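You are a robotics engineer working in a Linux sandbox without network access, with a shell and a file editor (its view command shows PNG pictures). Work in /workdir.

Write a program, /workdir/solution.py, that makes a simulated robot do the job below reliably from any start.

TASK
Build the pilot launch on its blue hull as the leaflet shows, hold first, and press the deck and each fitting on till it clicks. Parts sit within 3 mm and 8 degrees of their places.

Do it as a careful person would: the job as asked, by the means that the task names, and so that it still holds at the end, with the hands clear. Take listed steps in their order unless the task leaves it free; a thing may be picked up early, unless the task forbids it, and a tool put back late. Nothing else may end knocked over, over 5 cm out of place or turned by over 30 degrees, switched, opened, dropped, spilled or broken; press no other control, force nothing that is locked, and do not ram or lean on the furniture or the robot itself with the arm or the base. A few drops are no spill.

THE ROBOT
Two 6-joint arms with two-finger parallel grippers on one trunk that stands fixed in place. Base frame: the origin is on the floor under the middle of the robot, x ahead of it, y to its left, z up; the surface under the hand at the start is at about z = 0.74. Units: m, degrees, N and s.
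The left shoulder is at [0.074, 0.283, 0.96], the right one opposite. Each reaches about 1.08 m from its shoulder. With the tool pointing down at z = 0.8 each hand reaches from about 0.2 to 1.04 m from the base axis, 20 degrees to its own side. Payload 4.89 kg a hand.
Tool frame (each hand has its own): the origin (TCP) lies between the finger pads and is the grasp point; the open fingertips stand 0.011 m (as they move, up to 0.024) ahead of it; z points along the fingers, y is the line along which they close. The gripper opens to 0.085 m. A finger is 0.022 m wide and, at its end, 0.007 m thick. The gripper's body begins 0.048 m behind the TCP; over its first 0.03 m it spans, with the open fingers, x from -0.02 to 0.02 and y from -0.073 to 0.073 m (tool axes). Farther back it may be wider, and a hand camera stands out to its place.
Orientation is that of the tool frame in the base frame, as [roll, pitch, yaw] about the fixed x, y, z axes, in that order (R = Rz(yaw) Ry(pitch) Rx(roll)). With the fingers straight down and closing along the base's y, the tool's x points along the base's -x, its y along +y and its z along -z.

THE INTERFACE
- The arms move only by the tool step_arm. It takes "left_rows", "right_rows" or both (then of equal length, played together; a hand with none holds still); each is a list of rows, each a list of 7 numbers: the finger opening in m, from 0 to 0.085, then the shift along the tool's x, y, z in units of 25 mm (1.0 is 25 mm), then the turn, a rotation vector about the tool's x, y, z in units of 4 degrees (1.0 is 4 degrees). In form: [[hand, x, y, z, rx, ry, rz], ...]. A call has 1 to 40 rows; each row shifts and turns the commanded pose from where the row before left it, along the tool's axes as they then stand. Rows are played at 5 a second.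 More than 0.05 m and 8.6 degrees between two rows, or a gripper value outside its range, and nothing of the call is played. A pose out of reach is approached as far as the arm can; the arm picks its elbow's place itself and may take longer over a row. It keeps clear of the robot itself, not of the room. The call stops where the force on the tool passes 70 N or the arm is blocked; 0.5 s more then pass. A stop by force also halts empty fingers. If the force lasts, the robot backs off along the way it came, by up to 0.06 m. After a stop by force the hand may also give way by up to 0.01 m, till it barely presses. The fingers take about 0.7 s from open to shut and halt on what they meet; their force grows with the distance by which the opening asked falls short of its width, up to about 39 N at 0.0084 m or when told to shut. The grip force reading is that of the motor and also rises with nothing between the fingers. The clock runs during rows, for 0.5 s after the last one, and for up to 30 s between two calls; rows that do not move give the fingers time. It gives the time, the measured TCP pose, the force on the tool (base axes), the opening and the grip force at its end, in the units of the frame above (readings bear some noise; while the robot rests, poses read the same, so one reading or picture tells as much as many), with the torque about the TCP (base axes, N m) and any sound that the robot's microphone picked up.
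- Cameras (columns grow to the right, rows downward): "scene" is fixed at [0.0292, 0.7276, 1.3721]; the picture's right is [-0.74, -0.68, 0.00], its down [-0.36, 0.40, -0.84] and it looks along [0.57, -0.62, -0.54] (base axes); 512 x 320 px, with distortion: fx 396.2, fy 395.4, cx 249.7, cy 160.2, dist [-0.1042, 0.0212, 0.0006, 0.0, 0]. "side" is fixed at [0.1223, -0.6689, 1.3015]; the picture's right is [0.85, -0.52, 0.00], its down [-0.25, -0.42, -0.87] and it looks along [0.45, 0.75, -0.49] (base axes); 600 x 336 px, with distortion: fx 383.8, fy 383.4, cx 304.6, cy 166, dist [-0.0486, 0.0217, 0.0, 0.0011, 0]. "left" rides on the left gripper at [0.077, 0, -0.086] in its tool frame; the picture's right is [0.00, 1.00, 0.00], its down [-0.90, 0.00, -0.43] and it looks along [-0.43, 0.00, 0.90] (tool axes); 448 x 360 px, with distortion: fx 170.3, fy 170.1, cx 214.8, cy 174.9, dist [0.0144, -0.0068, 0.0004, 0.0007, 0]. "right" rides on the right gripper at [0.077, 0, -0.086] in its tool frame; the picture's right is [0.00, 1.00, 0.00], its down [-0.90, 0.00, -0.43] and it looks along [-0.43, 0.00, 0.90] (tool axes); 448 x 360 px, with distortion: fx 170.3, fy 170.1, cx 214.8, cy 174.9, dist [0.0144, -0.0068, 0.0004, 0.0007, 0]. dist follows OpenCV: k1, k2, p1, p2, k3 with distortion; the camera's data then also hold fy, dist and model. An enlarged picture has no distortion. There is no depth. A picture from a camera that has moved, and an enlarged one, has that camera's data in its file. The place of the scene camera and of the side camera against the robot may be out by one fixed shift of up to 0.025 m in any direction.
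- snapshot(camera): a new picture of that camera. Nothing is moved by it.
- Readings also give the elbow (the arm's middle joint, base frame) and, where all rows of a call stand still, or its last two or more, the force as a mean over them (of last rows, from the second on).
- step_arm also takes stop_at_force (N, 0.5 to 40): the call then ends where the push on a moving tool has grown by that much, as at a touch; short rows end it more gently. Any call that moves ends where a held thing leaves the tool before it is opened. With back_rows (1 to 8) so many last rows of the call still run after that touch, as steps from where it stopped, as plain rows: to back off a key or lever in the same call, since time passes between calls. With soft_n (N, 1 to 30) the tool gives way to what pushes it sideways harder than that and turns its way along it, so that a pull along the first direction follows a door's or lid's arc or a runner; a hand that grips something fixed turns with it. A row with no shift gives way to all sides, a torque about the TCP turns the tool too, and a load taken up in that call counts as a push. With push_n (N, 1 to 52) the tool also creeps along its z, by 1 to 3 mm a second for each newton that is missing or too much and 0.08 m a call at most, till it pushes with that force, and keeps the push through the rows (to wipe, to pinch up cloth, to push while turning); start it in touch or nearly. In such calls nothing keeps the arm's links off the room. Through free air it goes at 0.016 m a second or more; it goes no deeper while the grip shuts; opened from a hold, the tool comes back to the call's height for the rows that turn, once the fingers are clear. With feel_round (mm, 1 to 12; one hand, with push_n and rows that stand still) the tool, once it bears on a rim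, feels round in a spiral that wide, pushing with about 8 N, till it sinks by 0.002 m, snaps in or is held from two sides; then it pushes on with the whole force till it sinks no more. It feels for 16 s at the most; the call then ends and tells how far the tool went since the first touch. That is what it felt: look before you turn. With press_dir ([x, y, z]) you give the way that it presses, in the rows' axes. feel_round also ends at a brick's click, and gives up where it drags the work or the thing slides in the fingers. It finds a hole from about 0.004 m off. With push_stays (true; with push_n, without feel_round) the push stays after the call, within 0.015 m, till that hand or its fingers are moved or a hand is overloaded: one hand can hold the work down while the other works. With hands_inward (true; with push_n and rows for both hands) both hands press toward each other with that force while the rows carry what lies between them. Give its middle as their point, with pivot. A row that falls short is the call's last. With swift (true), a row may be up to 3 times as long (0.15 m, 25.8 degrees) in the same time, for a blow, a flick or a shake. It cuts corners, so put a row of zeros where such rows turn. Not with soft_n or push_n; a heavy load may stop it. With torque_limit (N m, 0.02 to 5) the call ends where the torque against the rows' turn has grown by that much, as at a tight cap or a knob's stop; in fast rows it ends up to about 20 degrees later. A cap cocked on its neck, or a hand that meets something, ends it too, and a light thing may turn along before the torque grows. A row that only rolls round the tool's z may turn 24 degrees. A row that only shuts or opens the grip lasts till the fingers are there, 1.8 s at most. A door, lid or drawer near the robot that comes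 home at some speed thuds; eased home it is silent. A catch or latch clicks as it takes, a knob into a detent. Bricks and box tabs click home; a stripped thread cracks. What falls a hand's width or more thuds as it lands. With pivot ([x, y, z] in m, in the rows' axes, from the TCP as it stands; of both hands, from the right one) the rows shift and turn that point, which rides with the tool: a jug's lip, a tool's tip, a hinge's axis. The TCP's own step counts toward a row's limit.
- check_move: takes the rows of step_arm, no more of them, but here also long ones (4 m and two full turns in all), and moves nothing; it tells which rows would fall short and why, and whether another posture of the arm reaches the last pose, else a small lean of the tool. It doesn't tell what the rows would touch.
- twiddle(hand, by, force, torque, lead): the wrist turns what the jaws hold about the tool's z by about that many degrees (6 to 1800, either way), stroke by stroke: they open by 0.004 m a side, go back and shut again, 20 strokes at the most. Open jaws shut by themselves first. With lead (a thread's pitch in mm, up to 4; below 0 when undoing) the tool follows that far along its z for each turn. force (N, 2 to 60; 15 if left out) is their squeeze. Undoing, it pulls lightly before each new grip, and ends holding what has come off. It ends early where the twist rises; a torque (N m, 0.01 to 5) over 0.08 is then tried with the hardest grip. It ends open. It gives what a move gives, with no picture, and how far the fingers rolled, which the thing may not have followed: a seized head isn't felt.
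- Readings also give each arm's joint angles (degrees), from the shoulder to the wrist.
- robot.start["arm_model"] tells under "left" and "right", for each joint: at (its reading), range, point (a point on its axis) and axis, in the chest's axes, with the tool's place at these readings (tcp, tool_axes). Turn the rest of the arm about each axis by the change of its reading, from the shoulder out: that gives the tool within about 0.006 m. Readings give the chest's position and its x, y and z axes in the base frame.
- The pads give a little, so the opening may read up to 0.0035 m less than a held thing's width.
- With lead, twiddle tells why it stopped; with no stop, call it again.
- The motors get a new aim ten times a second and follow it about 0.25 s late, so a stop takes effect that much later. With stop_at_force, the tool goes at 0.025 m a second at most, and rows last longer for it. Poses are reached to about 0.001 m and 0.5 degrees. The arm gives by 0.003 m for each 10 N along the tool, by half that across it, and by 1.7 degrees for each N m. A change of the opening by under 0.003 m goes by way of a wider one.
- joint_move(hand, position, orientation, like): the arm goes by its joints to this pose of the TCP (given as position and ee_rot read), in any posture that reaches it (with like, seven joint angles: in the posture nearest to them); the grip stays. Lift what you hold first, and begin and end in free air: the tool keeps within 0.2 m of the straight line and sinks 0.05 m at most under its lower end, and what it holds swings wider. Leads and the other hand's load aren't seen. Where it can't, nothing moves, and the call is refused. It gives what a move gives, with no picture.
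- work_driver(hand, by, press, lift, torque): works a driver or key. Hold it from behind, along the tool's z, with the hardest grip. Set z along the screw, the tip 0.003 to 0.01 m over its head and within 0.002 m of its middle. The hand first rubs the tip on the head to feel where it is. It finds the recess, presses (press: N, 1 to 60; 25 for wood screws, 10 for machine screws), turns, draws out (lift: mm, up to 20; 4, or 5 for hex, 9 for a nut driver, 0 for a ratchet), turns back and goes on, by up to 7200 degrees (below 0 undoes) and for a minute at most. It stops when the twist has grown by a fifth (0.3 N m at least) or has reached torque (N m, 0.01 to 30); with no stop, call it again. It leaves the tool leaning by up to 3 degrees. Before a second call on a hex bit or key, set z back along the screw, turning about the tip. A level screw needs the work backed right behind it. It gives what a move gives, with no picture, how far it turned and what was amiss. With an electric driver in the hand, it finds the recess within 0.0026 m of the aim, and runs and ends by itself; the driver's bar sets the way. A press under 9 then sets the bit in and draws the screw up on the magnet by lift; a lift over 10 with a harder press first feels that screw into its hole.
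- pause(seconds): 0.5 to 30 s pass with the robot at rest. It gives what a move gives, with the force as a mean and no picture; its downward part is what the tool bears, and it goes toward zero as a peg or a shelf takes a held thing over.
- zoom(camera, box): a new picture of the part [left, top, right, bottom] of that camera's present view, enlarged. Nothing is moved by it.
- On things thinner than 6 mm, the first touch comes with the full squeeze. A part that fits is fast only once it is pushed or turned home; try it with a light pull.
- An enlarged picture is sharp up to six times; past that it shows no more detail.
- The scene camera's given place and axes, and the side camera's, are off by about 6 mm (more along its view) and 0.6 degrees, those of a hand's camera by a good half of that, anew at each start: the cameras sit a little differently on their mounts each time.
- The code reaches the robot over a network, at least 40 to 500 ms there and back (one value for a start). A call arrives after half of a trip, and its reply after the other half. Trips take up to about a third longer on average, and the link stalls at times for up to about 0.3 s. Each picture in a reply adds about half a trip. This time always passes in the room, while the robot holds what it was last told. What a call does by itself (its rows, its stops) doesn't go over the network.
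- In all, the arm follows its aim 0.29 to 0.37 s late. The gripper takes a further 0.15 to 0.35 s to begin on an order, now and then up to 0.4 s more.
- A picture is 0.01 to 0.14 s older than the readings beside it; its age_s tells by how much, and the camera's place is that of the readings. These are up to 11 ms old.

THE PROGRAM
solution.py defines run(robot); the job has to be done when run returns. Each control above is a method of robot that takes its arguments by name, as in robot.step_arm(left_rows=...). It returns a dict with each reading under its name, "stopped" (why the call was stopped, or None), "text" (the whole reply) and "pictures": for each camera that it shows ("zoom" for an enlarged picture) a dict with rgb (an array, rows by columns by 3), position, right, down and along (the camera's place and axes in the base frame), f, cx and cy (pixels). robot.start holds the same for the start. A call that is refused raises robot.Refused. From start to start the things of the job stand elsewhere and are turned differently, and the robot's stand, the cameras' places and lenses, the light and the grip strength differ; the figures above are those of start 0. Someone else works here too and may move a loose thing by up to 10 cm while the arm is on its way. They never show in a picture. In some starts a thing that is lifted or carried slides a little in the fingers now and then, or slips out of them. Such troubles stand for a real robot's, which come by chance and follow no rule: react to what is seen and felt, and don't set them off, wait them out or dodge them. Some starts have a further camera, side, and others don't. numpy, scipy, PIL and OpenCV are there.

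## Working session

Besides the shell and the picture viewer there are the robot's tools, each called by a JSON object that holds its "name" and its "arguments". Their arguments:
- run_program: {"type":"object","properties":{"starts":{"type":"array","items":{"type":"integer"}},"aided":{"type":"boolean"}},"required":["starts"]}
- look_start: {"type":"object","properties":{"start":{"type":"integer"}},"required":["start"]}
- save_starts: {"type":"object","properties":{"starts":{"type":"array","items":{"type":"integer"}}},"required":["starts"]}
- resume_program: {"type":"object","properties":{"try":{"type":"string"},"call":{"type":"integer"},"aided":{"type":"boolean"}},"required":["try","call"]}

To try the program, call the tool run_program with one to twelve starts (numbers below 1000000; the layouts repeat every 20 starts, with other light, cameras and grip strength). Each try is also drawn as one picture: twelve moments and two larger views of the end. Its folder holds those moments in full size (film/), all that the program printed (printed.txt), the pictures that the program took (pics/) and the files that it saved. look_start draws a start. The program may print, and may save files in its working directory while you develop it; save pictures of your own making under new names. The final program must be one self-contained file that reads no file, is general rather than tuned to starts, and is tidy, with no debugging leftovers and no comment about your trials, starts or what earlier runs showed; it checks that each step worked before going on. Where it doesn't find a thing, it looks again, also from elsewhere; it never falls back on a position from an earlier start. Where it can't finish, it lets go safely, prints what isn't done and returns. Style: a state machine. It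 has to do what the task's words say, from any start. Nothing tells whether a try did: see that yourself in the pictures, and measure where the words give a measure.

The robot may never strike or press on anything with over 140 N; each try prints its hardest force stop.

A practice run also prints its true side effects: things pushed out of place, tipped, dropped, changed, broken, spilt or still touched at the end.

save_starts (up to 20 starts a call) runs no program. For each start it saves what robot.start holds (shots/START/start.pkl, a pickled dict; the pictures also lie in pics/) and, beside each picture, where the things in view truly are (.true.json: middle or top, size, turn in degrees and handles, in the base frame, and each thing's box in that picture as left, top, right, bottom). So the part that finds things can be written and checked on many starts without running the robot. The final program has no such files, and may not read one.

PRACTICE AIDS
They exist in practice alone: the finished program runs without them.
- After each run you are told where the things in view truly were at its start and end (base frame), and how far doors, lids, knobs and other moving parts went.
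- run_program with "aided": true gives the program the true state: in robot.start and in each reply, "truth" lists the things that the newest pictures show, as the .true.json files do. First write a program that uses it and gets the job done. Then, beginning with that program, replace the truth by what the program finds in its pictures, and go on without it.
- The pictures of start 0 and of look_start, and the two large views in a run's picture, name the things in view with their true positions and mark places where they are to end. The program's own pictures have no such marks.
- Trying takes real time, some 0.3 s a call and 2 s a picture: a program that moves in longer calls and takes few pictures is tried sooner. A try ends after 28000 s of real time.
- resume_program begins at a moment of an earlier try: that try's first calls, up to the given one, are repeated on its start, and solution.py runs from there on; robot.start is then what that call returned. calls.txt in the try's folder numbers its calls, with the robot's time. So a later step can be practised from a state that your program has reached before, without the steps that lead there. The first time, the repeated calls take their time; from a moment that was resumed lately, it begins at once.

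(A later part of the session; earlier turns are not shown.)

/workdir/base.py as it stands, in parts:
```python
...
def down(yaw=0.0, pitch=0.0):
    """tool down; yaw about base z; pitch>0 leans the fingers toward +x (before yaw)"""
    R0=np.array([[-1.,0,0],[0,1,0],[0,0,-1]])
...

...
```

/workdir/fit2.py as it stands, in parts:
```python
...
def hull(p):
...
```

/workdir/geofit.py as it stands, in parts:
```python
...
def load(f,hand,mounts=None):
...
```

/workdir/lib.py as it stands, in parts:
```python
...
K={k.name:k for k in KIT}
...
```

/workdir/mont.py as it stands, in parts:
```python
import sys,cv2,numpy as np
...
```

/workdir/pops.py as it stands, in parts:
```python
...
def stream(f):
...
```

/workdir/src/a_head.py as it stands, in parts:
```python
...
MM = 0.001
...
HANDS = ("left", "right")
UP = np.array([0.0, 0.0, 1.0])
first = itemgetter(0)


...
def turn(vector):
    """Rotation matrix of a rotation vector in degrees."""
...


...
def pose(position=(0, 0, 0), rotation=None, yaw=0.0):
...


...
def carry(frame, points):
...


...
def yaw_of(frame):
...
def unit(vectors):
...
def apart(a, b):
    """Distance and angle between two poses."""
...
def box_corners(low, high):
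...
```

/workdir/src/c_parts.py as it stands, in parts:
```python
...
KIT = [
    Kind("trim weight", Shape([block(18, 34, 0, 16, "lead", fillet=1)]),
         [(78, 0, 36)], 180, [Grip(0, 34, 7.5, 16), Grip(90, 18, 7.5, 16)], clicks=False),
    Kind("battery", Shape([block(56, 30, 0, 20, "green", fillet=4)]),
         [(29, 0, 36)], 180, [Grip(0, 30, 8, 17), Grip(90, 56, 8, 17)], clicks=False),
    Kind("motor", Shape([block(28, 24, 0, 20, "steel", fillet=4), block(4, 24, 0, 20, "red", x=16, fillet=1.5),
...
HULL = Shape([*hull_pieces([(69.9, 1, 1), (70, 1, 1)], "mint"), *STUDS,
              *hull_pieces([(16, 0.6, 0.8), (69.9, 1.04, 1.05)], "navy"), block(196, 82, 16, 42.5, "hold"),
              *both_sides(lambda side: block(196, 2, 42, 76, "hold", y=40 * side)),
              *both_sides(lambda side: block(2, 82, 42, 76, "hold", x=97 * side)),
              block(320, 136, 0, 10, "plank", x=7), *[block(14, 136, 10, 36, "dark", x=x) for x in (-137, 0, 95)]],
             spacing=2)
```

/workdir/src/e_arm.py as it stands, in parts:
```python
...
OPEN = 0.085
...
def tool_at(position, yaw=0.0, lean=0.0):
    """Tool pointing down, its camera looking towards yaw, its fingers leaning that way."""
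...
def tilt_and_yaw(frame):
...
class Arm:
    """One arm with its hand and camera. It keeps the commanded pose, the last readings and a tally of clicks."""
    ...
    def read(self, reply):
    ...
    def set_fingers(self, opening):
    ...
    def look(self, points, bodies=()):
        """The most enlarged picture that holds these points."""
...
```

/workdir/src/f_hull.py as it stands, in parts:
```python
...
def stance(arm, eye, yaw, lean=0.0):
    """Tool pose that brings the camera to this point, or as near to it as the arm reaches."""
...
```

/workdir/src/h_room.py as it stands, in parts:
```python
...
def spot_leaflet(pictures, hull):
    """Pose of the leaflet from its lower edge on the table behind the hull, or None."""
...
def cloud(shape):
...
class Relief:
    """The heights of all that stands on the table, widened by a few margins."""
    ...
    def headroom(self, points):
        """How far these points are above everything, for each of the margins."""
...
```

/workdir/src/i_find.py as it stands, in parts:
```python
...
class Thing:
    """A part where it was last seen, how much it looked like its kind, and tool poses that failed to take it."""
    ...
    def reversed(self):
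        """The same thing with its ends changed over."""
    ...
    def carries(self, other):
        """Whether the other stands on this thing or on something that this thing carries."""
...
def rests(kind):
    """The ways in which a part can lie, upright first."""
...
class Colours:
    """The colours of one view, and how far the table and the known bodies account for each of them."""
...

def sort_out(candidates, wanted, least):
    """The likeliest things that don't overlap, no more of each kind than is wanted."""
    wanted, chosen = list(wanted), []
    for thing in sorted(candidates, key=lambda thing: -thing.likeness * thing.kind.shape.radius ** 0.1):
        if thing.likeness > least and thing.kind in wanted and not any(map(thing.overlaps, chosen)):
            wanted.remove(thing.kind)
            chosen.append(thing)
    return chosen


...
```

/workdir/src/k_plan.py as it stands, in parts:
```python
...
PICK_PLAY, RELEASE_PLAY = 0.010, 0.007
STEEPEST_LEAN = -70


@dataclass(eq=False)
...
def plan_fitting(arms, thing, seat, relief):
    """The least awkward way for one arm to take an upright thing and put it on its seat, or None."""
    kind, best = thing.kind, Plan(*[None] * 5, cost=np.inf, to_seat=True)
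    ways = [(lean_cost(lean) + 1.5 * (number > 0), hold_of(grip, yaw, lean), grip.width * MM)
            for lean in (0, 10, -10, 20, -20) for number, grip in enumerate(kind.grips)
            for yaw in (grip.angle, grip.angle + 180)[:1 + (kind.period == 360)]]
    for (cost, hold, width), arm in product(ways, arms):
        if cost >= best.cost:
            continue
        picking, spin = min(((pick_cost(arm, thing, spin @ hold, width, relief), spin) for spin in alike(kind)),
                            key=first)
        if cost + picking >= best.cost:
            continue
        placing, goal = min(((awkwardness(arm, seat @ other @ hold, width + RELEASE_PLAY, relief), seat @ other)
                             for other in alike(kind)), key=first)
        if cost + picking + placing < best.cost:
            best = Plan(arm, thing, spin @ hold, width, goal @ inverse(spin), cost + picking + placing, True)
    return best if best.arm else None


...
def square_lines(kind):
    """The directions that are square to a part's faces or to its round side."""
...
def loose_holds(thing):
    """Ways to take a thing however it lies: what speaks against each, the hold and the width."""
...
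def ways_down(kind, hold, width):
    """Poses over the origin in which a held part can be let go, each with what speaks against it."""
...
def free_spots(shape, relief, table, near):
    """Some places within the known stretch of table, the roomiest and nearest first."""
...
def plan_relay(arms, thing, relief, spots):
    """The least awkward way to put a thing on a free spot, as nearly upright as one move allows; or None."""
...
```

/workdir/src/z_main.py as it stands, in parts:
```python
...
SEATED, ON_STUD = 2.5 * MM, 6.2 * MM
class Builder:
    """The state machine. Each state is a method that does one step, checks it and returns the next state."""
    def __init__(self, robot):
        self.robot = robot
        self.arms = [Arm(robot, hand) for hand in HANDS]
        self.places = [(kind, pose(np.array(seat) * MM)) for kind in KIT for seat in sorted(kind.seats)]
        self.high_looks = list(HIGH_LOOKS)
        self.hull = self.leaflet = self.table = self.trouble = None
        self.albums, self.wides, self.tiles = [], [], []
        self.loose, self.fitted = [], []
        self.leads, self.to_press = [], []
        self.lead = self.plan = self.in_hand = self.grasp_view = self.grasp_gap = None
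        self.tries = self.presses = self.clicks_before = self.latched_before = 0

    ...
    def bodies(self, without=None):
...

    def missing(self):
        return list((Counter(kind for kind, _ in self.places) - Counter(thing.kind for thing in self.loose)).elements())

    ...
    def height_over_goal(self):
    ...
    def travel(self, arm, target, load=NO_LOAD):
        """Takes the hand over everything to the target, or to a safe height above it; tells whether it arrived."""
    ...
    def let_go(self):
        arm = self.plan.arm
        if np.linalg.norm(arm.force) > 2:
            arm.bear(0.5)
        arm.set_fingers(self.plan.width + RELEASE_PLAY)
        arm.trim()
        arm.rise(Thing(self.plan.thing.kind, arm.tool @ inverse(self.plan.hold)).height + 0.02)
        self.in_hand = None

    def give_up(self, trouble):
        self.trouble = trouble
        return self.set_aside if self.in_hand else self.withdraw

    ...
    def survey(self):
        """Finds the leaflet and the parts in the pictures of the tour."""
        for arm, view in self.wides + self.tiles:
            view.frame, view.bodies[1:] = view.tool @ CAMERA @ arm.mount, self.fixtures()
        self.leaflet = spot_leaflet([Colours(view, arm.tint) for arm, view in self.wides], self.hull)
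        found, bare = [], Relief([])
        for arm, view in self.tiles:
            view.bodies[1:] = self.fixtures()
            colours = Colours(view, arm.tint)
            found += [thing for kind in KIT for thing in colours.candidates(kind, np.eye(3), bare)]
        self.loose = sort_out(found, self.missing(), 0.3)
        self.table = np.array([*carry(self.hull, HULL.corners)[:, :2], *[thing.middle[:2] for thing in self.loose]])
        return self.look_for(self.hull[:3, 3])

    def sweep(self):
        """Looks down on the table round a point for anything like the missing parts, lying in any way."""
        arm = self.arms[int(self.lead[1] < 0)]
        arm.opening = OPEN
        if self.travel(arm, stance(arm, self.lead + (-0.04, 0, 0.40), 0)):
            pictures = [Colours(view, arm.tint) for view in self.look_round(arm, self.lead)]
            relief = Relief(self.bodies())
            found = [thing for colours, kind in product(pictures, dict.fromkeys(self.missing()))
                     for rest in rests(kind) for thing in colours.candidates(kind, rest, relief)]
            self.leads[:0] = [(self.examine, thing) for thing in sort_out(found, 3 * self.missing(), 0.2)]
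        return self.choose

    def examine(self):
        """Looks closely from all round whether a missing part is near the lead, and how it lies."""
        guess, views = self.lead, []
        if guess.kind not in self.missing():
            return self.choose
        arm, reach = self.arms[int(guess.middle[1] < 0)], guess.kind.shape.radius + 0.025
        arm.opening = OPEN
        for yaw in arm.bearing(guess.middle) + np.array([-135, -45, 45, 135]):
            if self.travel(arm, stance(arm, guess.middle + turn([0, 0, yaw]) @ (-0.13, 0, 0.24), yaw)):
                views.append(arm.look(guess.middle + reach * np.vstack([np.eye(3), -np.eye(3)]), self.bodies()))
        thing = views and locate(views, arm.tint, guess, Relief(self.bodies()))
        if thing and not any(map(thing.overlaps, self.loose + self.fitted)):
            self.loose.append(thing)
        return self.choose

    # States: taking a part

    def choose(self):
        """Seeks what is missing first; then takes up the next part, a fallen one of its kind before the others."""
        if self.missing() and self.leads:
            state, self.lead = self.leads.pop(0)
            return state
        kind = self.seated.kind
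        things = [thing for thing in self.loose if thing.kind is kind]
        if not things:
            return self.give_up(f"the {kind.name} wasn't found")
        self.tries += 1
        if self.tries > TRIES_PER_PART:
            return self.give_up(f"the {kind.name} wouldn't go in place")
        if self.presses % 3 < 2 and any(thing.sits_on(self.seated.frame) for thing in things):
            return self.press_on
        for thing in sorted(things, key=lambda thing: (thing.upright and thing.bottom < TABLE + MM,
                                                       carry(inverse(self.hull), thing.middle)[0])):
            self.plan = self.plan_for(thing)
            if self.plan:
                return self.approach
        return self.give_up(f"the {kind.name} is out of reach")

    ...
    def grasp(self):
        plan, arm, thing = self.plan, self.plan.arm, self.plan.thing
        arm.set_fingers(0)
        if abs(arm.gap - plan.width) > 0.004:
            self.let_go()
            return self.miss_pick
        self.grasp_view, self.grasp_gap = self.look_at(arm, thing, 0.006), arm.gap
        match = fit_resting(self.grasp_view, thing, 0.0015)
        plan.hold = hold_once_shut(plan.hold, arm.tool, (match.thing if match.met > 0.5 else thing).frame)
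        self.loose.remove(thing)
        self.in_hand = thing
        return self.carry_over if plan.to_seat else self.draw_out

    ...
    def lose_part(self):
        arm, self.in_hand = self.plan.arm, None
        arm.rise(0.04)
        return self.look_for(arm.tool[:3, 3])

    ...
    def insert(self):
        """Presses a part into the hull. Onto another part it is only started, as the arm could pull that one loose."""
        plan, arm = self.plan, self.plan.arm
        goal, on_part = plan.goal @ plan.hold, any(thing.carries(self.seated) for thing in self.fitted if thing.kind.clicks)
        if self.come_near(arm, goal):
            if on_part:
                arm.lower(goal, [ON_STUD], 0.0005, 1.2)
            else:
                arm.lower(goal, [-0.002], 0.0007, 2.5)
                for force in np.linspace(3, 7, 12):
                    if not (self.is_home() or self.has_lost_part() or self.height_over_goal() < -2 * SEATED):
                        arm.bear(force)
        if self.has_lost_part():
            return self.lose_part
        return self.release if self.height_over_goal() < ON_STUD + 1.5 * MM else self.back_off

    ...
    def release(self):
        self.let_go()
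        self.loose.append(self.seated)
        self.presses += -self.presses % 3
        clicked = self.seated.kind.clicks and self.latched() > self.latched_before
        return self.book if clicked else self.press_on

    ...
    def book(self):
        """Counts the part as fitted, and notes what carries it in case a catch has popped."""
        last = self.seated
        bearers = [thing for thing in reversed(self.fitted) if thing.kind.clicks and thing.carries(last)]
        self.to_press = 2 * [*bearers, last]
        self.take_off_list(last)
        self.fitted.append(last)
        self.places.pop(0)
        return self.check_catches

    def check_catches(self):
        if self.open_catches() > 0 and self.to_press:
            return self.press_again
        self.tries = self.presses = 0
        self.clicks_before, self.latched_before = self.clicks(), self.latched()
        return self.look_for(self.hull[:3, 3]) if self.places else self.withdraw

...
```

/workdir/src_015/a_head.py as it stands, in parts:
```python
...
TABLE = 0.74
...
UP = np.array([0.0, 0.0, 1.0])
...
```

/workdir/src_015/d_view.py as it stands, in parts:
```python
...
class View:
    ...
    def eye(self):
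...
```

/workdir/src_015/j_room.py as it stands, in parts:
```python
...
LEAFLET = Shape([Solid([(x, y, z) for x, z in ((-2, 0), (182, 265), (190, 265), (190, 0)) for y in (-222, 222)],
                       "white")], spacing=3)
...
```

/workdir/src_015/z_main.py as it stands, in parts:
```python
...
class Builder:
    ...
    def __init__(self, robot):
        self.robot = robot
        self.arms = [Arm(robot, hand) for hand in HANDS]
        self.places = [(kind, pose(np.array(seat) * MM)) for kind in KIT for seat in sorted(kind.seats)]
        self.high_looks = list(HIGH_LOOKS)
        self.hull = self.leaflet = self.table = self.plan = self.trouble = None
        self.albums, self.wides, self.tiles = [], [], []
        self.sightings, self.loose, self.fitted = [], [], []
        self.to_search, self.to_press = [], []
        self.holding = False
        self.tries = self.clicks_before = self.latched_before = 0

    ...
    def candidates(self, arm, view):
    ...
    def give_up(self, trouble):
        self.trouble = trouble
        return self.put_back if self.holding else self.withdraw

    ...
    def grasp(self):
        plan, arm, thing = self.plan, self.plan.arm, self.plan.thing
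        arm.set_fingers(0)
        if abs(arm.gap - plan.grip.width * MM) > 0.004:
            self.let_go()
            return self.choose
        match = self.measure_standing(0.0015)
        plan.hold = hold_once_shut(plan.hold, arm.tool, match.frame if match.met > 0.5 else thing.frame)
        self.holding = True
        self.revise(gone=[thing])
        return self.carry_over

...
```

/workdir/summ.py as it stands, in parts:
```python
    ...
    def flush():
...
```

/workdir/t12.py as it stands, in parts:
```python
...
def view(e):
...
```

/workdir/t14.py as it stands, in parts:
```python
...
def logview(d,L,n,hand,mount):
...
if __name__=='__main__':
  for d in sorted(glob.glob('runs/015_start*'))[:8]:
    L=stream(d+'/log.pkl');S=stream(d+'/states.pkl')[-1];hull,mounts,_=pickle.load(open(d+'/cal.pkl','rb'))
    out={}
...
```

```bash
cd /workdir && cat > ed.py <<'E'
def sub(f,a,b,n=1):
    f='/workdir/'+f;s=open(f).read();assert s.count(a)>=1,(f,a);open(f,'w').write(s.replace(a,b) if n==0 else s.replace(a,b,n))
E
python3 - <<'E'
from ed import sub
sub('src/a_head.py','first = itemgetter(0)\n','')
sub('src/k_plan.py','STEEPEST_LEAN = -70\n','STEEPEST_LEAN = -70\nby_cost = itemgetter(0)\n')
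sub('src/k_plan.py','key=first','key=by_cost',0)
z='src/z_main.py'
sub(z,'key=first','key=by_cost',0)
sub(z,'self.presses % 3 < 2','self.presses < 3')
sub(z,'self.presses += -self.presses % 3','self.presses = 0')
sub(z,'self.lead = self.plan = self.in_hand = self.grasp_view = self.grasp_gap = None','self.lead = self.plan = self.grasp_view = self.grasp_gap = None\n        self.holding = False')
sub(z,'        self.in_hand = None\n','        self.holding = False\n')
sub(z,'if self.in_hand else','if self.holding else')
sub(z,'self.in_hand = thing','self.holding = True')
sub(z,'arm, self.in_hand = self.plan.arm, None','arm, self.holding = self.plan.arm, False')
sub(z,'arm.set_fingers(self.plan.width + RELEASE_PLAY)','arm.set_fingers(max(self.plan.width, arm.gap) + RELEASE_PLAY)')
sub(z,'''    def missing(self):''','''    def bearers(self):
        """The fitted parts that will carry the next one, from the top down."""
        return [thing for thing in reversed(self.fitted) if thing.kind.clicks and thing.carries(self.seated)]

    def missing(self):''')
sub(z,'''        goal, on_part = plan.goal @ plan.hold, any(thing.carries(self.seated) for thing in self.fitted if thing.kind.clicks)
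''','''        goal, on_part = plan.goal @ plan.hold, bool(self.bearers())
''')
sub(z,'''        return self.release if self.height_over_goal() < ON_STUD + 1.5 * MM else self.back_off''','''        return self.release if self.height_over_goal() < (ON_STUD + 1.5 * MM if on_part else 2 * SEATED) else self.back_off''')
sub(z,'''        bearers = [thing for thing in reversed(self.fitted) if thing.kind.clicks and thing.carries(last)]
        self.to_press = 2 * [*bearers, last]''','''        self.to_press = 2 * [*self.bearers(), last]''')
sub(z,'''            self.loose.append(thing)
        return self.choose

    # States: taking''','''            self.loose.append(Thing(thing.kind, thing.frame, failed_picks=guess.failed_picks))
        return self.choose

    # States: taking''')
E
cat > dev/log.py <<'E'


import pickle as _pickle, traceback as _tb, time as _time
_T=[0.0]
_ev=open('events.txt','w')
def _say(*a):
    _ev.write(' '.join(str(x) for x in a)+'\n');_ev.flush()
def _r(v,n=1):return '['+' '.join('%.*f'%(n,x) for x in v)+']'
def _th(t):return '%s %s up%s like %.2f'%(t.kind.name,_r(t.middle,3),_r(t.frame[2,:3],2),t.likeness)
class _Logged:
    def __init__(s,robot):
        s._r=robot;s.start=robot.start;s.Refused=robot.Refused;s.n=0
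        s._f=open('log.pkl','wb');_pickle.dump(('start',{},dict(robot.start)),s._f)
    def __getattr__(s,name):
        def call(**kw):
            s.n+=1
            try:r=getattr(s._r,name)(**kw)
            except s._r.Refused as e:
                _pickle.dump((name,kw,('refused',str(e))),s._f);s._f.flush();print('REFUSED',name,e);raise
            d=dict(r)
            if name not in('zoom','snapshot'):d.pop('pictures',None)
            _pickle.dump((name,kw,d),s._f);s._f.flush();_T[0]=r.get('time_s',_T[0])
            if name=='step_arm':
                h='left' if 'left_rows' in kw else 'right';o={k:v for k,v in kw.items() if not k.endswith('rows') and k!='press_dir'}
                x=[l[:90] for l in r['text'].split('\n') if not l.startswith(('left_','right_','chest','time_s',h+' joints'))]
                _say('     #%d'%s.n,h[0],len(kw[h+'_rows']),o,_r(np.array(r[h+'_position'])*1e3),'F',_r(r.get(h+'_mean force') or r[h+'_contact_force']),'gap %.1f'%(r[h+'_finger_gap']*1e3),*x)
            elif r.get('heard'):_say('     heard in picture:',r['heard'])
            return r
        return call
_fits=open('fits.pkl','wb');_B=[None,''];_depth=[0]
_look=Arm.look
def _look2(self,points,bodies=()):
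    v=_look(self,points,bodies)
    v.rec=dict(n=self.robot.n,tool=v.tool,cam=v.frame,gap=self.gap,tint=self.tint,hand=self.hand,bodies=[(_NAME[id(s)],f) for s,f in bodies]);return v
Arm.look=_look2
_NAME={id(k.shape):k.name for k in KIT};_NAME[id(HULL)]='HULL';_NAME[id(LEAFLET)]='LEAFLET'
def _dump(name,views,thing,out):
    _pickle.dump(dict(state=_B[1],fn=name,kind=thing.kind.name,frame=thing.frame,out=out,views=[v.rec for v in views]),_fits);_fits.flush()
_rest=fit_resting
def fit_resting(view,thing,reach):
    m=_rest(view,thing,reach)
    if not _depth[0]:
        _say('     fit_resting',thing.kind.name,'d',_r((m.thing.middle-thing.middle)@view.tool[:3,:3]*1e3),'%.1f'%apart(thing.frame,m.thing.frame)[1],'met %.2f'%m.met)
        _dump('fit_resting',[view],thing,(m.thing.frame,m.met))
    return m
_pin=pinpoint
def pinpoint(view,tint,thing):
    _depth[0]+=1;out=_pin(view,tint,thing);_depth[0]-=1
    _dump('pinpoint',[view],thing,out if out is None else (out,1))
    _say('     pinpoint','GONE' if out is None else 'moved %.1f mm %.0f deg'%(apart(thing.frame,out)[0]*1e3,apart(thing.frame,out)[1]));return out
_loc=locate
def locate(views,tint,guess,relief):
    t=_time.process_time();out=_loc(views,tint,guess,relief)
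    _dump('locate',views,guess,out and (out.frame,1))
    _say('     locate',len(views),'NONE' if out is None else _th(out),'cpu %.0f'%(_time.process_time()-t));return out
_sl=slide_between
def slide_between(a,b,thing):
    out=_sl(a,b,thing);_dump('slide',[a,b],thing,out);_say('     slide %.1f agree %.2f'%(out[0]*1e3,out[1]));return out
_pp=plan_pressing
def plan_pressing(arms,thing,relief):
    out=_pp(arms,thing,relief);_say('     PRESS',thing.kind.name,'NOWAY' if out is None else _r(out[1][:3,3]*1e3));return out
_cal=calibrate
def calibrate(*a):
    out=_cal(*a);_say('     hull',_r(out[0][:3,3],4),'%.2f'%yaw_of(out[0]),'met %.2f'%out[2]);_pickle.dump(out,open('cal.pkl','wb'));return out
_lr=Builder.look_round
def _lr2(self,arm,middle):
    views=_lr(self,arm,middle)
    if _B[1]=='sweep':_dump('sweep',views,Thing(self.missing()[0],pose(middle)),None)
    return views
Builder.look_round=_lr2
_states=open('states.pkl','wb')
def _step(self,state):
    name=state.__name__;_B[:]=self,name;p=self.plan;t=''
    if name=='approach':
        T=p.thing.frame@p.hold;t='%s %s at %s like %.2f cost %.1f lean %.0f/%.0f width %.0f final %s'%(p.thing.kind.name,p.arm.hand,_r(p.thing.middle,3),p.thing.likeness,p.cost,np.linalg.norm(tilt_and_yaw(T)[0]),np.linalg.norm(tilt_and_yaw(p.goal@p.hold)[0]),p.width*1e3,p.to_seat)
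    if name in('insert','set_down'):t='goal '+_r((p.goal@p.hold)[:3,3]*1e3)
    if name=='examine':t=_th(self.lead)
    if name=='sweep':t=_r(self.lead,2)
    if name=='choose' and not self.fitted and not self.tries:_say('     found %d, least like %.2f'%(len(self.loose),min(x.likeness for x in self.loose)))
    _say('%.0fs #%d'%(_T[0],self.robot.n),name,t)
    _pickle.dump(dict(n=self.robot.n,state=name,hull=self.hull,leaflet=self.leaflet,table=self.table,tints=[a.tint for a in self.arms],loose=[(x.kind.name,x.frame,x.likeness) for x in self.loose],fitted=[(x.kind.name,x.frame) for x in self.fitted]),_states);_states.flush()
    if name=='withdraw' and self.hull is not None and not self.holding:_closing(self)
    return state()
def _closing(self):
    arm=self.arms[0];arm.opening=OPEN;ims=[]
    for off,yaw,lean in(((-0.22,0,0.30),0,20),((0,0.0,0.42),0,0)):
        self.travel(arm,stance(arm,self.hull[:3,3]+off,yaw,lean) if lean==0 else tool_at(self.hull[:3,3]+(-0.13,0,0.27),180,-15))
        ims.append(arm.look(carry(self.hull,box_corners((-.17,-.06,.05),(.2,.06,.17)))).rgb[:,:,::-1])
    cv2.imwrite('end.png',np.hstack(ims))
def _loop(self):
    state=self.find_hull
    while state:
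        try:state=_step(self,state)
        except self.robot.Refused as refusal:
            state=self.report if self.trouble else self.give_up(f"a call was refused ({refusal})")
Builder.run=_loop
_run=run
def run(robot):
    try:_run(_Logged(robot))
    except Exception:print(_tb.format_exc());_say(_tb.format_exc())
    print('sim %.0f s, cpu %.0f s'%(_T[0],_time.process_time()))
E
./mk.sh
cat > t16.py <<'E'
# survey offline with the new finder
from t14 import *
import time
for d in sorted(glob.glob('runs/015_start*'))[:int(sys.argv[1])]:
    L=stream(d+'/log.pkl');S=[s for s in stream(d+'/states.pkl') if s['state']=='choose'][0];hull,mounts,_=pickle.load(open(d+'/cal.pkl','rb'))
    Z=[n for n in range(S['n']+1) if L[n][0]=='zoom'];wides=[];tiles=[];t=time.time()
    for h in HANDS:
        z=[n for n in Z if L[n][1]['camera']==h][10:];i=HANDS.index(h)
        for j,n in enumerate(z):
            v=logview(d,L,n,h,mounts[i]);v.bodies.append((HULL,hull));(tiles if j%5 else wides).append((S['tints'][i],v))
    leaf=spot_leaflet([Colours(v,t_) for t_,v in wides],hull);found=[];bare=Relief([])
    for t_,v in tiles:
        v.bodies.append((LEAFLET,leaf));c=Colours(v,t_)
        found+=[x for k in KIT for x in c.candidates(k,np.eye(3),bare)]
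    want=[k for k in KIT for _ in k.seats];loose=sort_out(found,want,0.3)
    bad=[(x.kind.name,x.middle,x.likeness) for x in loose if min(np.linalg.norm(carry(f,K[k].shape.middle)-x.middle) for k,f,_ in S['loose'] if k==x.kind.name)>.006]
    rival=sort_out(found,want*3,0.2)
    print(d,len(loose),'leaf',np.round(apart(leaf,S['leaflet']),3),'least %.2f (old %.2f)'%(min(x.likeness for x in loose),min(x[2] for x in S['loose'])),bad,'rivals',[(x.kind.name,round(x.likeness,2)) for x in rival if x not in loose][:3],'%.0fs'%(time.time()-t))
E
python3 t16.py 12
```

```text
1976 solution.py
runs/015_start1 19 leaf [0. 0.] least 0.64 (old 0.64) [] rivals [('trim weight', 0.64), ('radar dome', 0.49), ('bollard', 0.45)] 6s
runs/015_start11 19 leaf [0. 0.] least 0.62 (old 0.62) [] rivals [('trim weight', 0.61), ('life raft', 0.55), ('radar dome', 0.57)] 5s
runs/015_start12 19 leaf [0. 0.] least 0.59 (old 0.60) [] rivals [('trim weight', 0.56), ('roof', 0.5), ('roof', 0.4)] 5s
runs/015_start14 19 leaf [0. 0.] least 0.58 (old 0.58) [] rivals [('trim weight', 0.69), ('roof', 0.5), ('roof', 0.42)] 4s
runs/015_start16 19 leaf [0. 0.] least 0.58 (old 0.59) [] rivals [('trim weight', 0.64), ('radar dome', 0.5), ('trim weight', 0.46)] 4s
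runs/015_start18 19 leaf [0. 0.] least 0.58 (old 0.58) [] rivals [('trim weight', 0.68), ('roof', 0.52), ('radar dome', 0.54)] 4s
runs/015_start2 19 leaf [0. 0.] least 0.67 (old 0.67) [] rivals [('trim weight', 0.72), ('trim weight', 0.57), ('roof', 0.46)] 4s
runs/015_start3 19 leaf [0. 0.] least 0.63 (old 0.61) [] rivals [('radar dome', 0.76), ('radar dome', 0.6), ('trim weight', 0.56)] 4s
runs/015_start4 19 leaf [0. 0.] least 0.58 (old 0.53) [] rivals [('trim weight', 0.57), ('trim weight', 0.46), ('life raft', 0.45)] 4s
runs/015_start5 19 leaf [0. 0.] least 0.49 (old 0.58) [] rivals [('trim weight', 0.66), ('trim weight', 0.61), ('life raft', 0.44)] 4s
runs/015_start8 19 leaf [0. 0.] least 0.56 (old 0.56) [] rivals [('roof', 0.67), ('trim weight', 0.52), ('trim weight', 0.48)] 5s
runs/015_start9 19 leaf [0. 0.] least 0.60 (old 0.62) [] rivals [('trim weight', 0.54), ('roof', 0.5), ('roof', 0.45)] 5s
```

```bash
cd /workdir && sed -i 's/^    print(d,len(loose).*/    print(d,[(x.kind.name[-6:],round(x.likeness,2),"true %.2f"%min(y.likeness for y in loose if y.kind is x.kind),np.round(x.middle[:2]-hull[:2,3],2).tolist()) for x in rival if x not in loose and x.likeness>.45][:4]);ALL+=[x.middle[:2]-hull[:2,3] for x in loose]/; s/^import time/import time;ALL=[]/' t16.py && echo 'print(np.min(ALL,0),np.max(ALL,0))' >> t16.py && python3 t16.py 12
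```

```text
runs/015_start1 [('weight', 0.64, 'true 0.90', [0.05, 0.49]), ('r dome', 0.49, 'true 0.85', [-0.15, 0.47])]
runs/015_start11 [('weight', 0.61, 'true 0.80', [0.06, 0.5]), ('e raft', 0.55, 'true 0.70', [0.21, 0.22]), ('r dome', 0.57, 'true 0.91', [0.32, -0.0]), ('e raft', 0.51, 'true 0.70', [0.31, 0.23])]
runs/015_start12 [('weight', 0.56, 'true 0.91', [0.05, 0.49]), ('roof', 0.5, 'true 0.88', [0.2, 0.22])]
runs/015_start14 [('weight', 0.69, 'true 0.86', [0.05, 0.49]), ('roof', 0.5, 'true 0.89', [0.21, -0.24]), ('r dome', 0.47, 'true 0.85', [0.31, 0.13]), ('r dome', 0.46, 'true 0.85', [-0.16, 0.47])]
runs/015_start16 [('weight', 0.64, 'true 0.86', [0.05, 0.49]), ('r dome', 0.5, 'true 0.89', [-0.16, 0.47]), ('weight', 0.46, 'true 0.86', [-0.27, 0.23])]
runs/015_start18 [('weight', 0.68, 'true 0.80', [0.05, 0.49]), ('roof', 0.52, 'true 0.90', [0.25, -0.23]), ('r dome', 0.54, 'true 0.90', [0.36, 0.14])]
runs/015_start2 [('weight', 0.72, 'true 0.82', [0.05, 0.49]), ('weight', 0.57, 'true 0.82', [0.06, 0.49]), ('roof', 0.46, 'true 0.90', [0.24, 0.22]), ('r dome', 0.46, 'true 0.85', [-0.15, 0.47])]
runs/015_start3 [('r dome', 0.76, 'true 0.90', [-0.12, -0.09]), ('r dome', 0.6, 'true 0.90', [0.24, 0.22]), ('weight', 0.56, 'true 0.79', [0.05, 0.49])]
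runs/015_start4 [('weight', 0.57, 'true 0.90', [0.06, 0.49]), ('weight', 0.46, 'true 0.90', [-0.27, -0.02]), ('r dome', 0.46, 'true 0.83', [-0.16, 0.47])]
runs/015_start5 [('weight', 0.66, 'true 0.79', [0.05, 0.49]), ('weight', 0.61, 'true 0.79', [0.06, 0.49])]
runs/015_start8 [('roof', 0.67, 'true 0.88', [0.05, -0.28]), ('weight', 0.52, 'true 0.68', [0.05, 0.49]), ('weight', 0.48, 'true 0.68', [0.06, 0.5])]
runs/015_start9 [('weight', 0.54, 'true 0.83', [0.06, 0.49]), ('roof', 0.5, 'true 0.87', [0.22, -0.23]), ('roof', 0.45, 'true 0.87', [0.3, -0.23])]
[-0.2537 -0.4433] [0.2545 0.4469]
```

```bash
cd /workdir && python3 - <<'E'
from ed import sub
sub('src/i_find.py','''def sort_out(candidates, wanted, least):
    """The likeliest things that don't overlap, no more of each kind than is wanted."""
    wanted, chosen = list(wanted), []
    for thing in sorted(candidates, key=lambda thing: -thing.likeness * thing.kind.shape.radius ** 0.1):
''','''def sort_out(candidates, wanted, hull, least):
    """The likeliest things that don't overlap, no more of each kind than is wanted. Those far off the hull come last."""
    def odds(thing):
        outside = max(0, np.abs(thing.middle - hull[:3, 3]).max() - 0.46)
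        return thing.likeness * thing.kind.shape.radius ** 0.1 / (1 + 12 * outside)

    wanted, chosen = list(wanted), []
    for thing in sorted(candidates, key=odds, reverse=True):
''')
sub('src/z_main.py','sort_out(found, self.missing(), 0.3)','sort_out(found, self.missing(), self.hull, 0.3)')
sub('src/z_main.py','''            self.leads[:0] = [(self.examine, thing) for thing in sort_out(found, 3 * self.missing(), 0.2)]''','''            self.leads[:0] = [(self.examine, thing) for thing in sort_out(found, 3 * self.missing(), self.hull, 0.2)]''')
E
cat > t17.py <<'E'
# relay planner offline
from lib import *
import time
class R:pass
rng=np.random.default_rng(int(sys.argv[1]))
dirs=sorted(glob.glob('runs/015_start*'))
from collections import Counter
for kind in KIT:
  for ri,rest in enumerate(rests(kind)):
    if ri==0 and False:continue
    d=dirs[rng.integers(len(dirs))];r=R();r.start=pickle.load(open(d+'/log.pkl','rb'))[2];S=[s for s in stream(d+'/states.pkl') if s['state']=='choose'][0]
    arms=[Arm(r,h) for h in HANDS];hull=S['hull'];later=[k.name for k in KIT[KIT.index(kind)+1:]]
    bodies=[(HULL,hull),(LEAFLET,S['leaflet'])]+[(K[k].shape,f) for k,f,_ in S['loose'] if k in later]
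    relief=Relief(bodies);spots=free_spots(kind.shape,relief,S['table'],(arms[0].base[0]+.45,0))
    for _ in range(1000):
        R_=turn([0,0,rng.uniform(0,360)])@rest
        f=pose(hull[:3,3]+(rng.uniform(-.24,.2),rng.uniform(-.35,.35),0),R_);f[2,3]+=TABLE-carry(f,kind.shape.corners)[:,2].min()
        if relief.headroom(carry(f,cloud(kind.shape)))[0]>-MM:break
    t=Thing(kind,f);out=[];t0=time.time()
    for step in range(4):
        p=plan_relay(arms,t,relief,spots)
        if not p:out.append('NONE');break
        out.append('%s c%.0f w%.0f lean %.0f/%.0f up%.2f'%(p.arm.hand[0],p.cost,p.width*1e3,np.linalg.norm(tilt_and_yaw(t.frame@p.hold)[0]),np.linalg.norm(tilt_and_yaw(p.goal@p.hold)[0]),p.goal[2,2]))
        if p.goal[2,2]>.95:break
        g=p.goal;up=max(square_lines(kind),key=lambda u:u@g[2,:3]);w=g[:3,:3]@up;ax=np.cross(w,UP)
        g=pose(g[:3,3],turn(unit(ax)*np.degrees(np.arcsin(np.linalg.norm(ax))))@g[:3,:3]);g[2,3]+=TABLE-carry(g,kind.shape.corners)[:,2].min();t=Thing(kind,g)
    print(kind.name,ri,np.round(f[:2,3]-hull[:2,3],2),out,'%.1fs'%(time.time()-t0))
E
python3 t17.py 0
```

```text
trim weight 0 [-0.22 -0.34] ['r c1 w18 lean 0/0 up1.00'] 0.2s
trim weight 1 [-0.   0.3] ['l c21 w16 lean 0/0 up0.00', 'l c21 w34 lean 0/0 up0.00', 'l c7 w34 lean 25/65 up1.00'] 0.2s
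trim weight 2 [ 0.14 -0.33] ['r c6 w18 lean 25/65 up1.00'] 0.0s
trim weight 3 [-0.16  0.25] ['l c45 w18 lean 0/0 up-1.00', 'l c42 w18 lean 0/0 up-1.00', 'l c42 w18 lean 0/0 up-1.00', 'l c42 w18 lean 0/0 up-1.00'] 0.1s
battery 0 [-0.05 -0.33] ['r c1 w30 lean 0/0 up1.00'] 0.2s
battery 1 [-0.07  0.35] ['l c6 w30 lean 25/65 up1.00'] 0.1s
battery 2 [-0.07  0.27] ['l c8 w56 lean 25/65 up1.00'] 0.1s
battery 3 [ 0.03 -0.29] ['r c27 w30 lean 12/70 up-0.14', 'r c6 w30 lean 25/65 up1.00'] 0.1s
motor 0 [-0.13  0.26] ['l c2 w45 lean 0/0 up1.00'] 0.2s
motor 1 [-0.09 -0.24] ['l c9 w24 lean 12/70 up0.99'] 0.1s
motor 2 [-0.14 -0.31] ['l c21 w20 lean 0/0 up0.00', 'l c6 w45 lean 25/65 up1.00'] 0.2s
motor 3 [ 0.17 -0.09] ['r c7 w24 lean 25/65 up1.00'] 0.1s
motor 4 [ 0.17 -0.04] ['r c23 w20 lean 0/0 up0.00', 'r c11 w45 lean 12/70 up0.99'] 0.2s
motor 5 [0.2  0.31] ['l c27 w24 lean 12/70 up-0.14', 'l c7 w24 lean 25/65 up1.00'] 0.2s
servo 0 [ 0.17 -0.27] ['r c1 w14 lean 0/0 up1.00'] 0.2s
servo 1 [0.17 0.33] ['l c5 w14 lean 25/65 up1.00'] 0.0s
servo 2 [0.19 0.32] ['l c7 w26 lean 12/70 up0.99'] 0.0s
servo 3 [0.19 0.27] ['l c27 w14 lean 25/65 up-0.00', 'r c9 w14 lean 25/65 up1.00'] 0.4s
deck 0 [ 0.17 -0.32] ['r c1 w38 lean 0/0 up1.00'] 0.3s
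deck 1 [-0.23  0.18] ['l c5 w63 lean 25/65 up1.00'] 0.1s
deck 2 [-0.21  0.24] ['l c6 w40 lean 25/65 up1.00'] 0.1s
deck 3 [-0.09 -0.05] ['l c8 w62 lean 25/65 up1.00'] 0.1s
deck 4 [-0.08 -0.29] ['l c12 w40 lean 25/65 up1.00'] 0.1s
deck 5 [-0.18  0.26] ['NONE'] 0.0s
bollard 0 [ 0.1  -0.13] ['l c1 w16 lean 0/0 up1.00'] 0.2s
bollard 1 [0.14 0.27] ['l c21 w16 lean 0/0 up0.00', 'l c21 w16 lean 0/0 up0.00', 'l c21 w16 lean 0/0 up0.00', 'l c21 w16 lean 0/0 up0.00'] 0.2s
bollard 2 [ 0.2  -0.13] ['l c29 w13 lean 12/70 up-0.14', 'l c21 w16 lean 0/0 up0.00', 'l c21 w16 lean 0/0 up0.00', 'l c21 w16 lean 0/0 up0.00'] 0.4s
winch 0 [0.15 0.22] ['l c1 w30 lean 0/0 up1.00'] 0.1s
winch 1 [-0.13 -0.25] ['r c7 w30 lean 25/65 up1.00'] 0.1s
winch 2 [ 0.07 -0.23] ['r c9 w20 lean 12/70 up0.99'] 0.1s
winch 3 [0.1  0.33] ['l c26 w20 lean 25/65 up0.00', 'r c5 w20 lean 25/65 up1.00'] 0.2s
towing post 0 [-0.1  -0.22] ['l c1 w20 lean 0/0 up1.00'] 0.4s
towing post 1 [-0.21 -0.  ] ['r c9 w20 lean 12/70 up0.99'] 0.1s
towing post 2 [-0.16 -0.08] ['r c27 w20 lean 25/65 up-0.00', 'r c7 w20 lean 25/65 up1.00'] 0.5s
life raft 0 [-0.03  0.29] ['l c1 w18 lean 0/0 up1.00'] 0.1s
life raft 1 [ 0.16 -0.26] ['r c7 w32 lean 12/70 up0.99'] 0.1s
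life raft 2 [0.14 0.09] ['r c5 w18 lean 25/65 up1.00'] 0.1s
life raft 3 [-0.17  0.12] ['l c26 w18 lean 25/65 up-0.00', 'l c6 w18 lean 25/65 up1.00'] 0.2s
cabin 0 [-0.2   0.06] ['l c1 w54 lean 0/0 up1.00'] 0.1s
cabin 1 [ 0.12 -0.01] ['l c6 w54 lean 25/65 up1.00'] 0.1s
cabin 2 [0.12 0.07] ['l c21 w32 lean 0/0 up0.00', 'r c21 w32 lean 0/0 up0.00', 'l c21 w32 lean 0/0 up0.00', 'l c21 w32 lean 0/0 up0.00'] 0.2s
cabin 3 [ 0.15 -0.29] ['r c7 w54 lean 12/70 up0.99'] 0.1s
cabin 4 [ 0.11 -0.12] ['l c26 w32 lean 12/12 up0.00', 'l c21 w32 lean 0/0 up0.00', 'l c21 w32 lean 0/0 up0.00', 'l c21 w32 lean 0/0 up0.00'] 0.3s
cabin 5 [-0.14 -0.1 ] ['l c25 w54 lean 25/65 up-0.00', 'l c5 w54 lean 25/65 up1.00'] 0.1s
smoke stack 0 [-0.19 -0.07] ['l c1 w26 lean 0/0 up1.00'] 0.5s
smoke stack 1 [0.09 0.25] ['l c21 w34 lean 0/0 up0.00', 'l c5 w26 lean 25/65 up1.00'] 0.4s
smoke stack 2 [0.12 0.34] ['l c25 w26 lean 25/65 up-0.00', 'l c5 w26 lean 25/65 up1.00'] 0.6s
vent 0 [-0.05  0.34] ['l c1 w18 lean 0/0 up1.00'] 0.3s
vent 1 [0.09 0.29] ['l c6 w18 lean 25/65 up1.00'] 0.1s
vent 2 [0.14 0.14] ['l c28 w13 lean 25/65 up-0.00', 'l c7 w18 lean 25/65 up1.00'] 0.3s
wheelhouse 0 [ 0.01 -0.28] ['r c1 w46 lean 0/0 up1.00'] 0.1s
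wheelhouse 1 [-0.21 -0.02] ['l c5 w46 lean 25/65 up1.00'] 0.1s
wheelhouse 2 [ 0.02 -0.26] ['l c8 w52 lean 12/70 up0.99'] 0.1s
wheelhouse 3 [0.06 0.23] ['l c5 w46 lean 25/65 up1.00'] 0.1s
wheelhouse 4 [-0.22  0.15] ['l c6 w52 lean 25/65 up1.00'] 0.1s
wheelhouse 5 [0.12 0.02] ['l c26 w46 lean 12/70 up-0.14', 'l c5 w46 lean 25/65 up1.00'] 0.2s
roof 0 [-0.09 -0.23] ['r c1 w50 lean 0/0 up1.00'] 0.1s
roof 1 [-0.18  0.16] ['l c7 w50 lean 25/65 up1.00'] 0.1s
roof 2 [0.14 0.05] ['l c23 w16 lean 0/0 up0.00', 'l c7 w61 lean 25/65 up1.00'] 0.1s
roof 3 [ 0.16 -0.29] ['r c21 w50 lean 0/0 up0.00', 'l c7 w50 lean 25/65 up1.00'] 0.1s
roof 4 [-0.16  0.12] ['l c7 w61 lean 25/65 up1.00'] 0.1s
roof 5 [-0.09  0.31] ['l c25 w61 lean 25/65 up-0.00', 'l c7 w61 lean 25/65 up1.00'] 0.2s
radar dome 0 [-0.23 -0.24] ['l c2 w22 lean 0/0 up1.00'] 0.2s
radar dome 1 [0.11 0.04] ['l c24 w18 lean 12/3 up0.00', 'l c7 w22 lean 25/65 up1.00'] 0.4s
radar dome 2 [-0.23  0.15] ['l c27 w22 lean 25/65 up-0.00', 'l c7 w22 lean 25/65 up1.00'] 0.5s
mast 0 [-0.13  0.05] ['l c1 w15 lean 0/0 up1.00'] 0.2s
mast 1 [ 0.17 -0.24] ['r c21 w15 lean 0/0 up0.00', 'l c8 w15 lean 12/70 up0.99'] 0.1s
mast 2 [ 0.07 -0.25] ['r c26 w15 lean 25/65 up-0.00', 'l c8 w15 lean 12/70 up0.99'] 0.3s
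```

```bash
cd /workdir && cat > t18.py <<'E'
from lib import *
k=K['bollard'];f=pose((.6,0,0),rests(k)[1]);f[2,3]+=TABLE-carry(f,k.shape.corners)[:,2].min();t=Thing(k,f)
for c,h,w in loose_holds(t):
    T=f@h
    if abs(T[2,1])<.01:print('%.1f w%.0f'%(c,w*1e3),np.round(h[:3,3]*1e3,1),'lean %.0f'%np.linalg.norm(tilt_and_yaw(T)[0]),[(round(a,1),round(b[2,2],2)) for a,b in ways_down(k,h,w)])
E
python3 t18.py
```

```text
0.4 w16 [-18.    0.   11.5] lean 0 [(np.float64(20.0), np.float64(0.0))]
1.0 w16 [-21.    0.   11.5] lean 0 [(np.float64(20.0), np.float64(0.0))]
1.6 w16 [-19.8   0.   15.7] lean 12 [(np.float64(20.3), np.float64(-0.0))]
1.8 w16 [-20.5   0.   15.9] lean 12 [(np.float64(20.3), np.float64(-0.0))]
1.6 w16 [-19.8   0.    7.3] lean 12 [(np.float64(20.3), np.float64(-0.0))]
1.8 w16 [-20.5   0.    7.1] lean 12 [(np.float64(20.3), np.float64(-0.0))]
1.8 w13 [-18.    0.    4.5] lean 0 [(np.float64(20.0), np.float64(0.0))]
2.4 w13 [-21.    0.    4.5] lean 0 [(np.float64(20.0), np.float64(0.0))]
3.0 w13 [-19.8   0.    8.7] lean 12 [(np.float64(20.3), np.float64(-0.0))]
3.2 w13 [-20.6   0.    8.9] lean 12 [(np.float64(20.3), np.float64(-0.0))]
3.0 w13 [-19.8   0.    0.3] lean 12 [(np.float64(20.3), np.float64(-0.0))]
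3.2 w13 [-20.6   0.    0.1] lean 12 [(np.float64(20.3), np.float64(-0.0))]
0.4 w20 [-17.9   0.   10. ] lean 0 [(np.float64(20.0), np.float64(0.0)), (np.float64(21.3), np.float64(0.0)), (np.float64(21.3), np.float64(0.0)), (np.float64(22.7), np.float64(0.0)), (np.float64(22.7), np.float64(0.0))]
1.0 w20 [-20.9   0.   10. ] lean 0 [(np.float64(20.0), np.float64(0.0)), (np.float64(20.4), np.float64(0.0)), (np.float64(20.4), np.float64(0.0)), (np.float64(21.4), np.float64(0.0)), (np.float64(21.4), np.float64(0.0)), (np.float64(22.7), np.float64(0.0))]
1.6 w20 [-19.7  -4.2  10. ] lean 12 [(np.float64(20.3), np.float64(-0.0)), (np.float64(20.1), np.float64(-0.0)), (np.float64(21.5), np.float64(-0.0)), (np.float64(20.6), np.float64(-0.0)), (np.float64(22.8), np.float64(-0.0)), (np.float64(22.0), np.float64(-0.0))]
1.8 w20 [-20.4  -4.3  10. ] lean 12 [(np.float64(20.3), np.float64(-0.0)), (np.float64(20.1), np.float64(-0.0)), (np.float64(21.1), np.float64(-0.0)), (np.float64(20.4), np.float64(-0.0)), (np.float64(22.5), np.float64(-0.0)), (np.float64(21.7), np.float64(-0.0)), (np.float64(22.9), np.float64(-0.0))]
1.6 w20 [-19.7   4.2  10. ] lean 12 [(np.float64(20.3), np.float64(-0.0)), (np.float64(21.5), np.float64(-0.0)), (np.float64(20.1), np.float64(-0.0)), (np.float64(22.8), np.float64(-0.0)), (np.float64(20.6), np.float64(-0.0)), (np.float64(22.0), np.float64(-0.0))]
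1.8 w20 [-20.4   4.3  10. ] lean 12 [(np.float64(20.3), np.float64(-0.0)), (np.float64(21.1), np.float64(-0.0)), (np.float64(20.1), np.float64(-0.0)), (np.float64(22.5), np.float64(-0.0)), (np.float64(20.4), np.float64(-0.0)), (np.float64(21.7), np.float64(-0.0))]
0.4 w20 [-17.9   0.   10. ] lean 0 [(np.float64(20.0), np.float64(0.0)), (np.float64(21.3), np.float64(0.0)), (np.float64(21.3), np.float64(0.0)), (np.float64(22.7), np.float64(0.0)), (np.float64(22.7), np.float64(0.0))]
1.0 w20 [-20.9   0.   10. ] lean 0 [(np.float64(20.0), np.float64(0.0)), (np.float64(20.4), np.float64(0.0)), (np.float64(20.4), np.float64(0.0)), (np.float64(21.4), np.float64(0.0)), (np.float64(21.4), np.float64(0.0)), (np.float64(22.7), np.float64(0.0))]
1.6 w20 [-19.7   4.2  10. ] lean 12 [(np.float64(20.3), np.float64(-0.0)), (np.float64(21.5), np.float64(-0.0)), (np.float64(20.1), np.float64(-0.0)), (np.float64(22.8), np.float64(-0.0)), (np.float64(20.6), np.float64(-0.0)), (np.float64(22.0), np.float64(-0.0))]
1.8 w20 [-20.4   4.3  10. ] lean 12 [(np.float64(20.3), np.float64(-0.0)), (np.float64(21.1), np.float64(-0.0)), (np.float64(20.1), np.float64(-0.0)), (np.float64(22.5), np.float64(-0.0)), (np.float64(20.4), np.float64(-0.0)), (np.float64(21.7), np.float64(-0.0)), (np.float64(22.9), np.float64(-0.0))]
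1.6 w20 [-19.7  -4.2  10. ] lean 12 [(np.float64(20.3), np.float64(-0.0)), (np.float64(20.1), np.float64(-0.0)), (np.float64(21.5), np.float64(-0.0)), (np.float64(20.6), np.float64(-0.0)), (np.float64(22.8), np.float64(-0.0)), (np.float64(22.0), np.float64(-0.0))]
1.8 w20 [-20.4  -4.3  10. ] lean 12 [(np.float64(20.3), np.float64(-0.0)), (np.float64(20.1), np.float64(-0.0)), (np.float64(21.1), np.float64(-0.0)), (np.float64(20.4), np.float64(-0.0)), (np.float64(22.5), np.float64(-0.0)), (np.float64(21.7), np.float64(-0.0))]
0.4 w16 [-18.    0.   11.5] lean 0 [(np.float64(20.0), np.float64(0.0))]
1.0 w16 [-21.    0.   11.5] lean 0 [(np.float64(20.0), np.float64(0.0))]
1.6 w16 [-19.8   0.    7.3] lean 12 [(np.float64(20.3), np.float64(-0.0))]
1.8 w16 [-20.5   0.    7.1] lean 12 [(np.float64(20.3), np.float64(-0.0))]
1.6 w16 [-19.8   0.   15.7] lean 12 [(np.float64(20.3), np.float64(-0.0))]
1.8 w16 [-20.5   0.   15.9] lean 12 [(np.float64(20.3), np.float64(-0.0))]
1.8 w13 [-18.    0.    4.5] lean 0 [(np.float64(20.0), np.float64(0.0))]
2.4 w13 [-21.    0.    4.5] lean 0 [(np.float64(20.0), np.float64(0.0))]
3.0 w13 [-19.8   0.    0.3] lean 12 [(np.float64(20.3), np.float64(-0.0)), (np.float64(44.1), np.float64(-0.99))]
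3.2 w13 [-20.6   0.    0.1] lean 12 [(np.float64(20.3), np.float64(-0.0)), (np.float64(44.0), np.float64(-0.99))]
3.0 w13 [-19.8   0.    8.7] lean 12 [(np.float64(20.3), np.float64(-0.0))]
3.2 w13 [-20.6   0.    8.9] lean 12 [(np.float64(20.3), np.float64(-0.0))]
```

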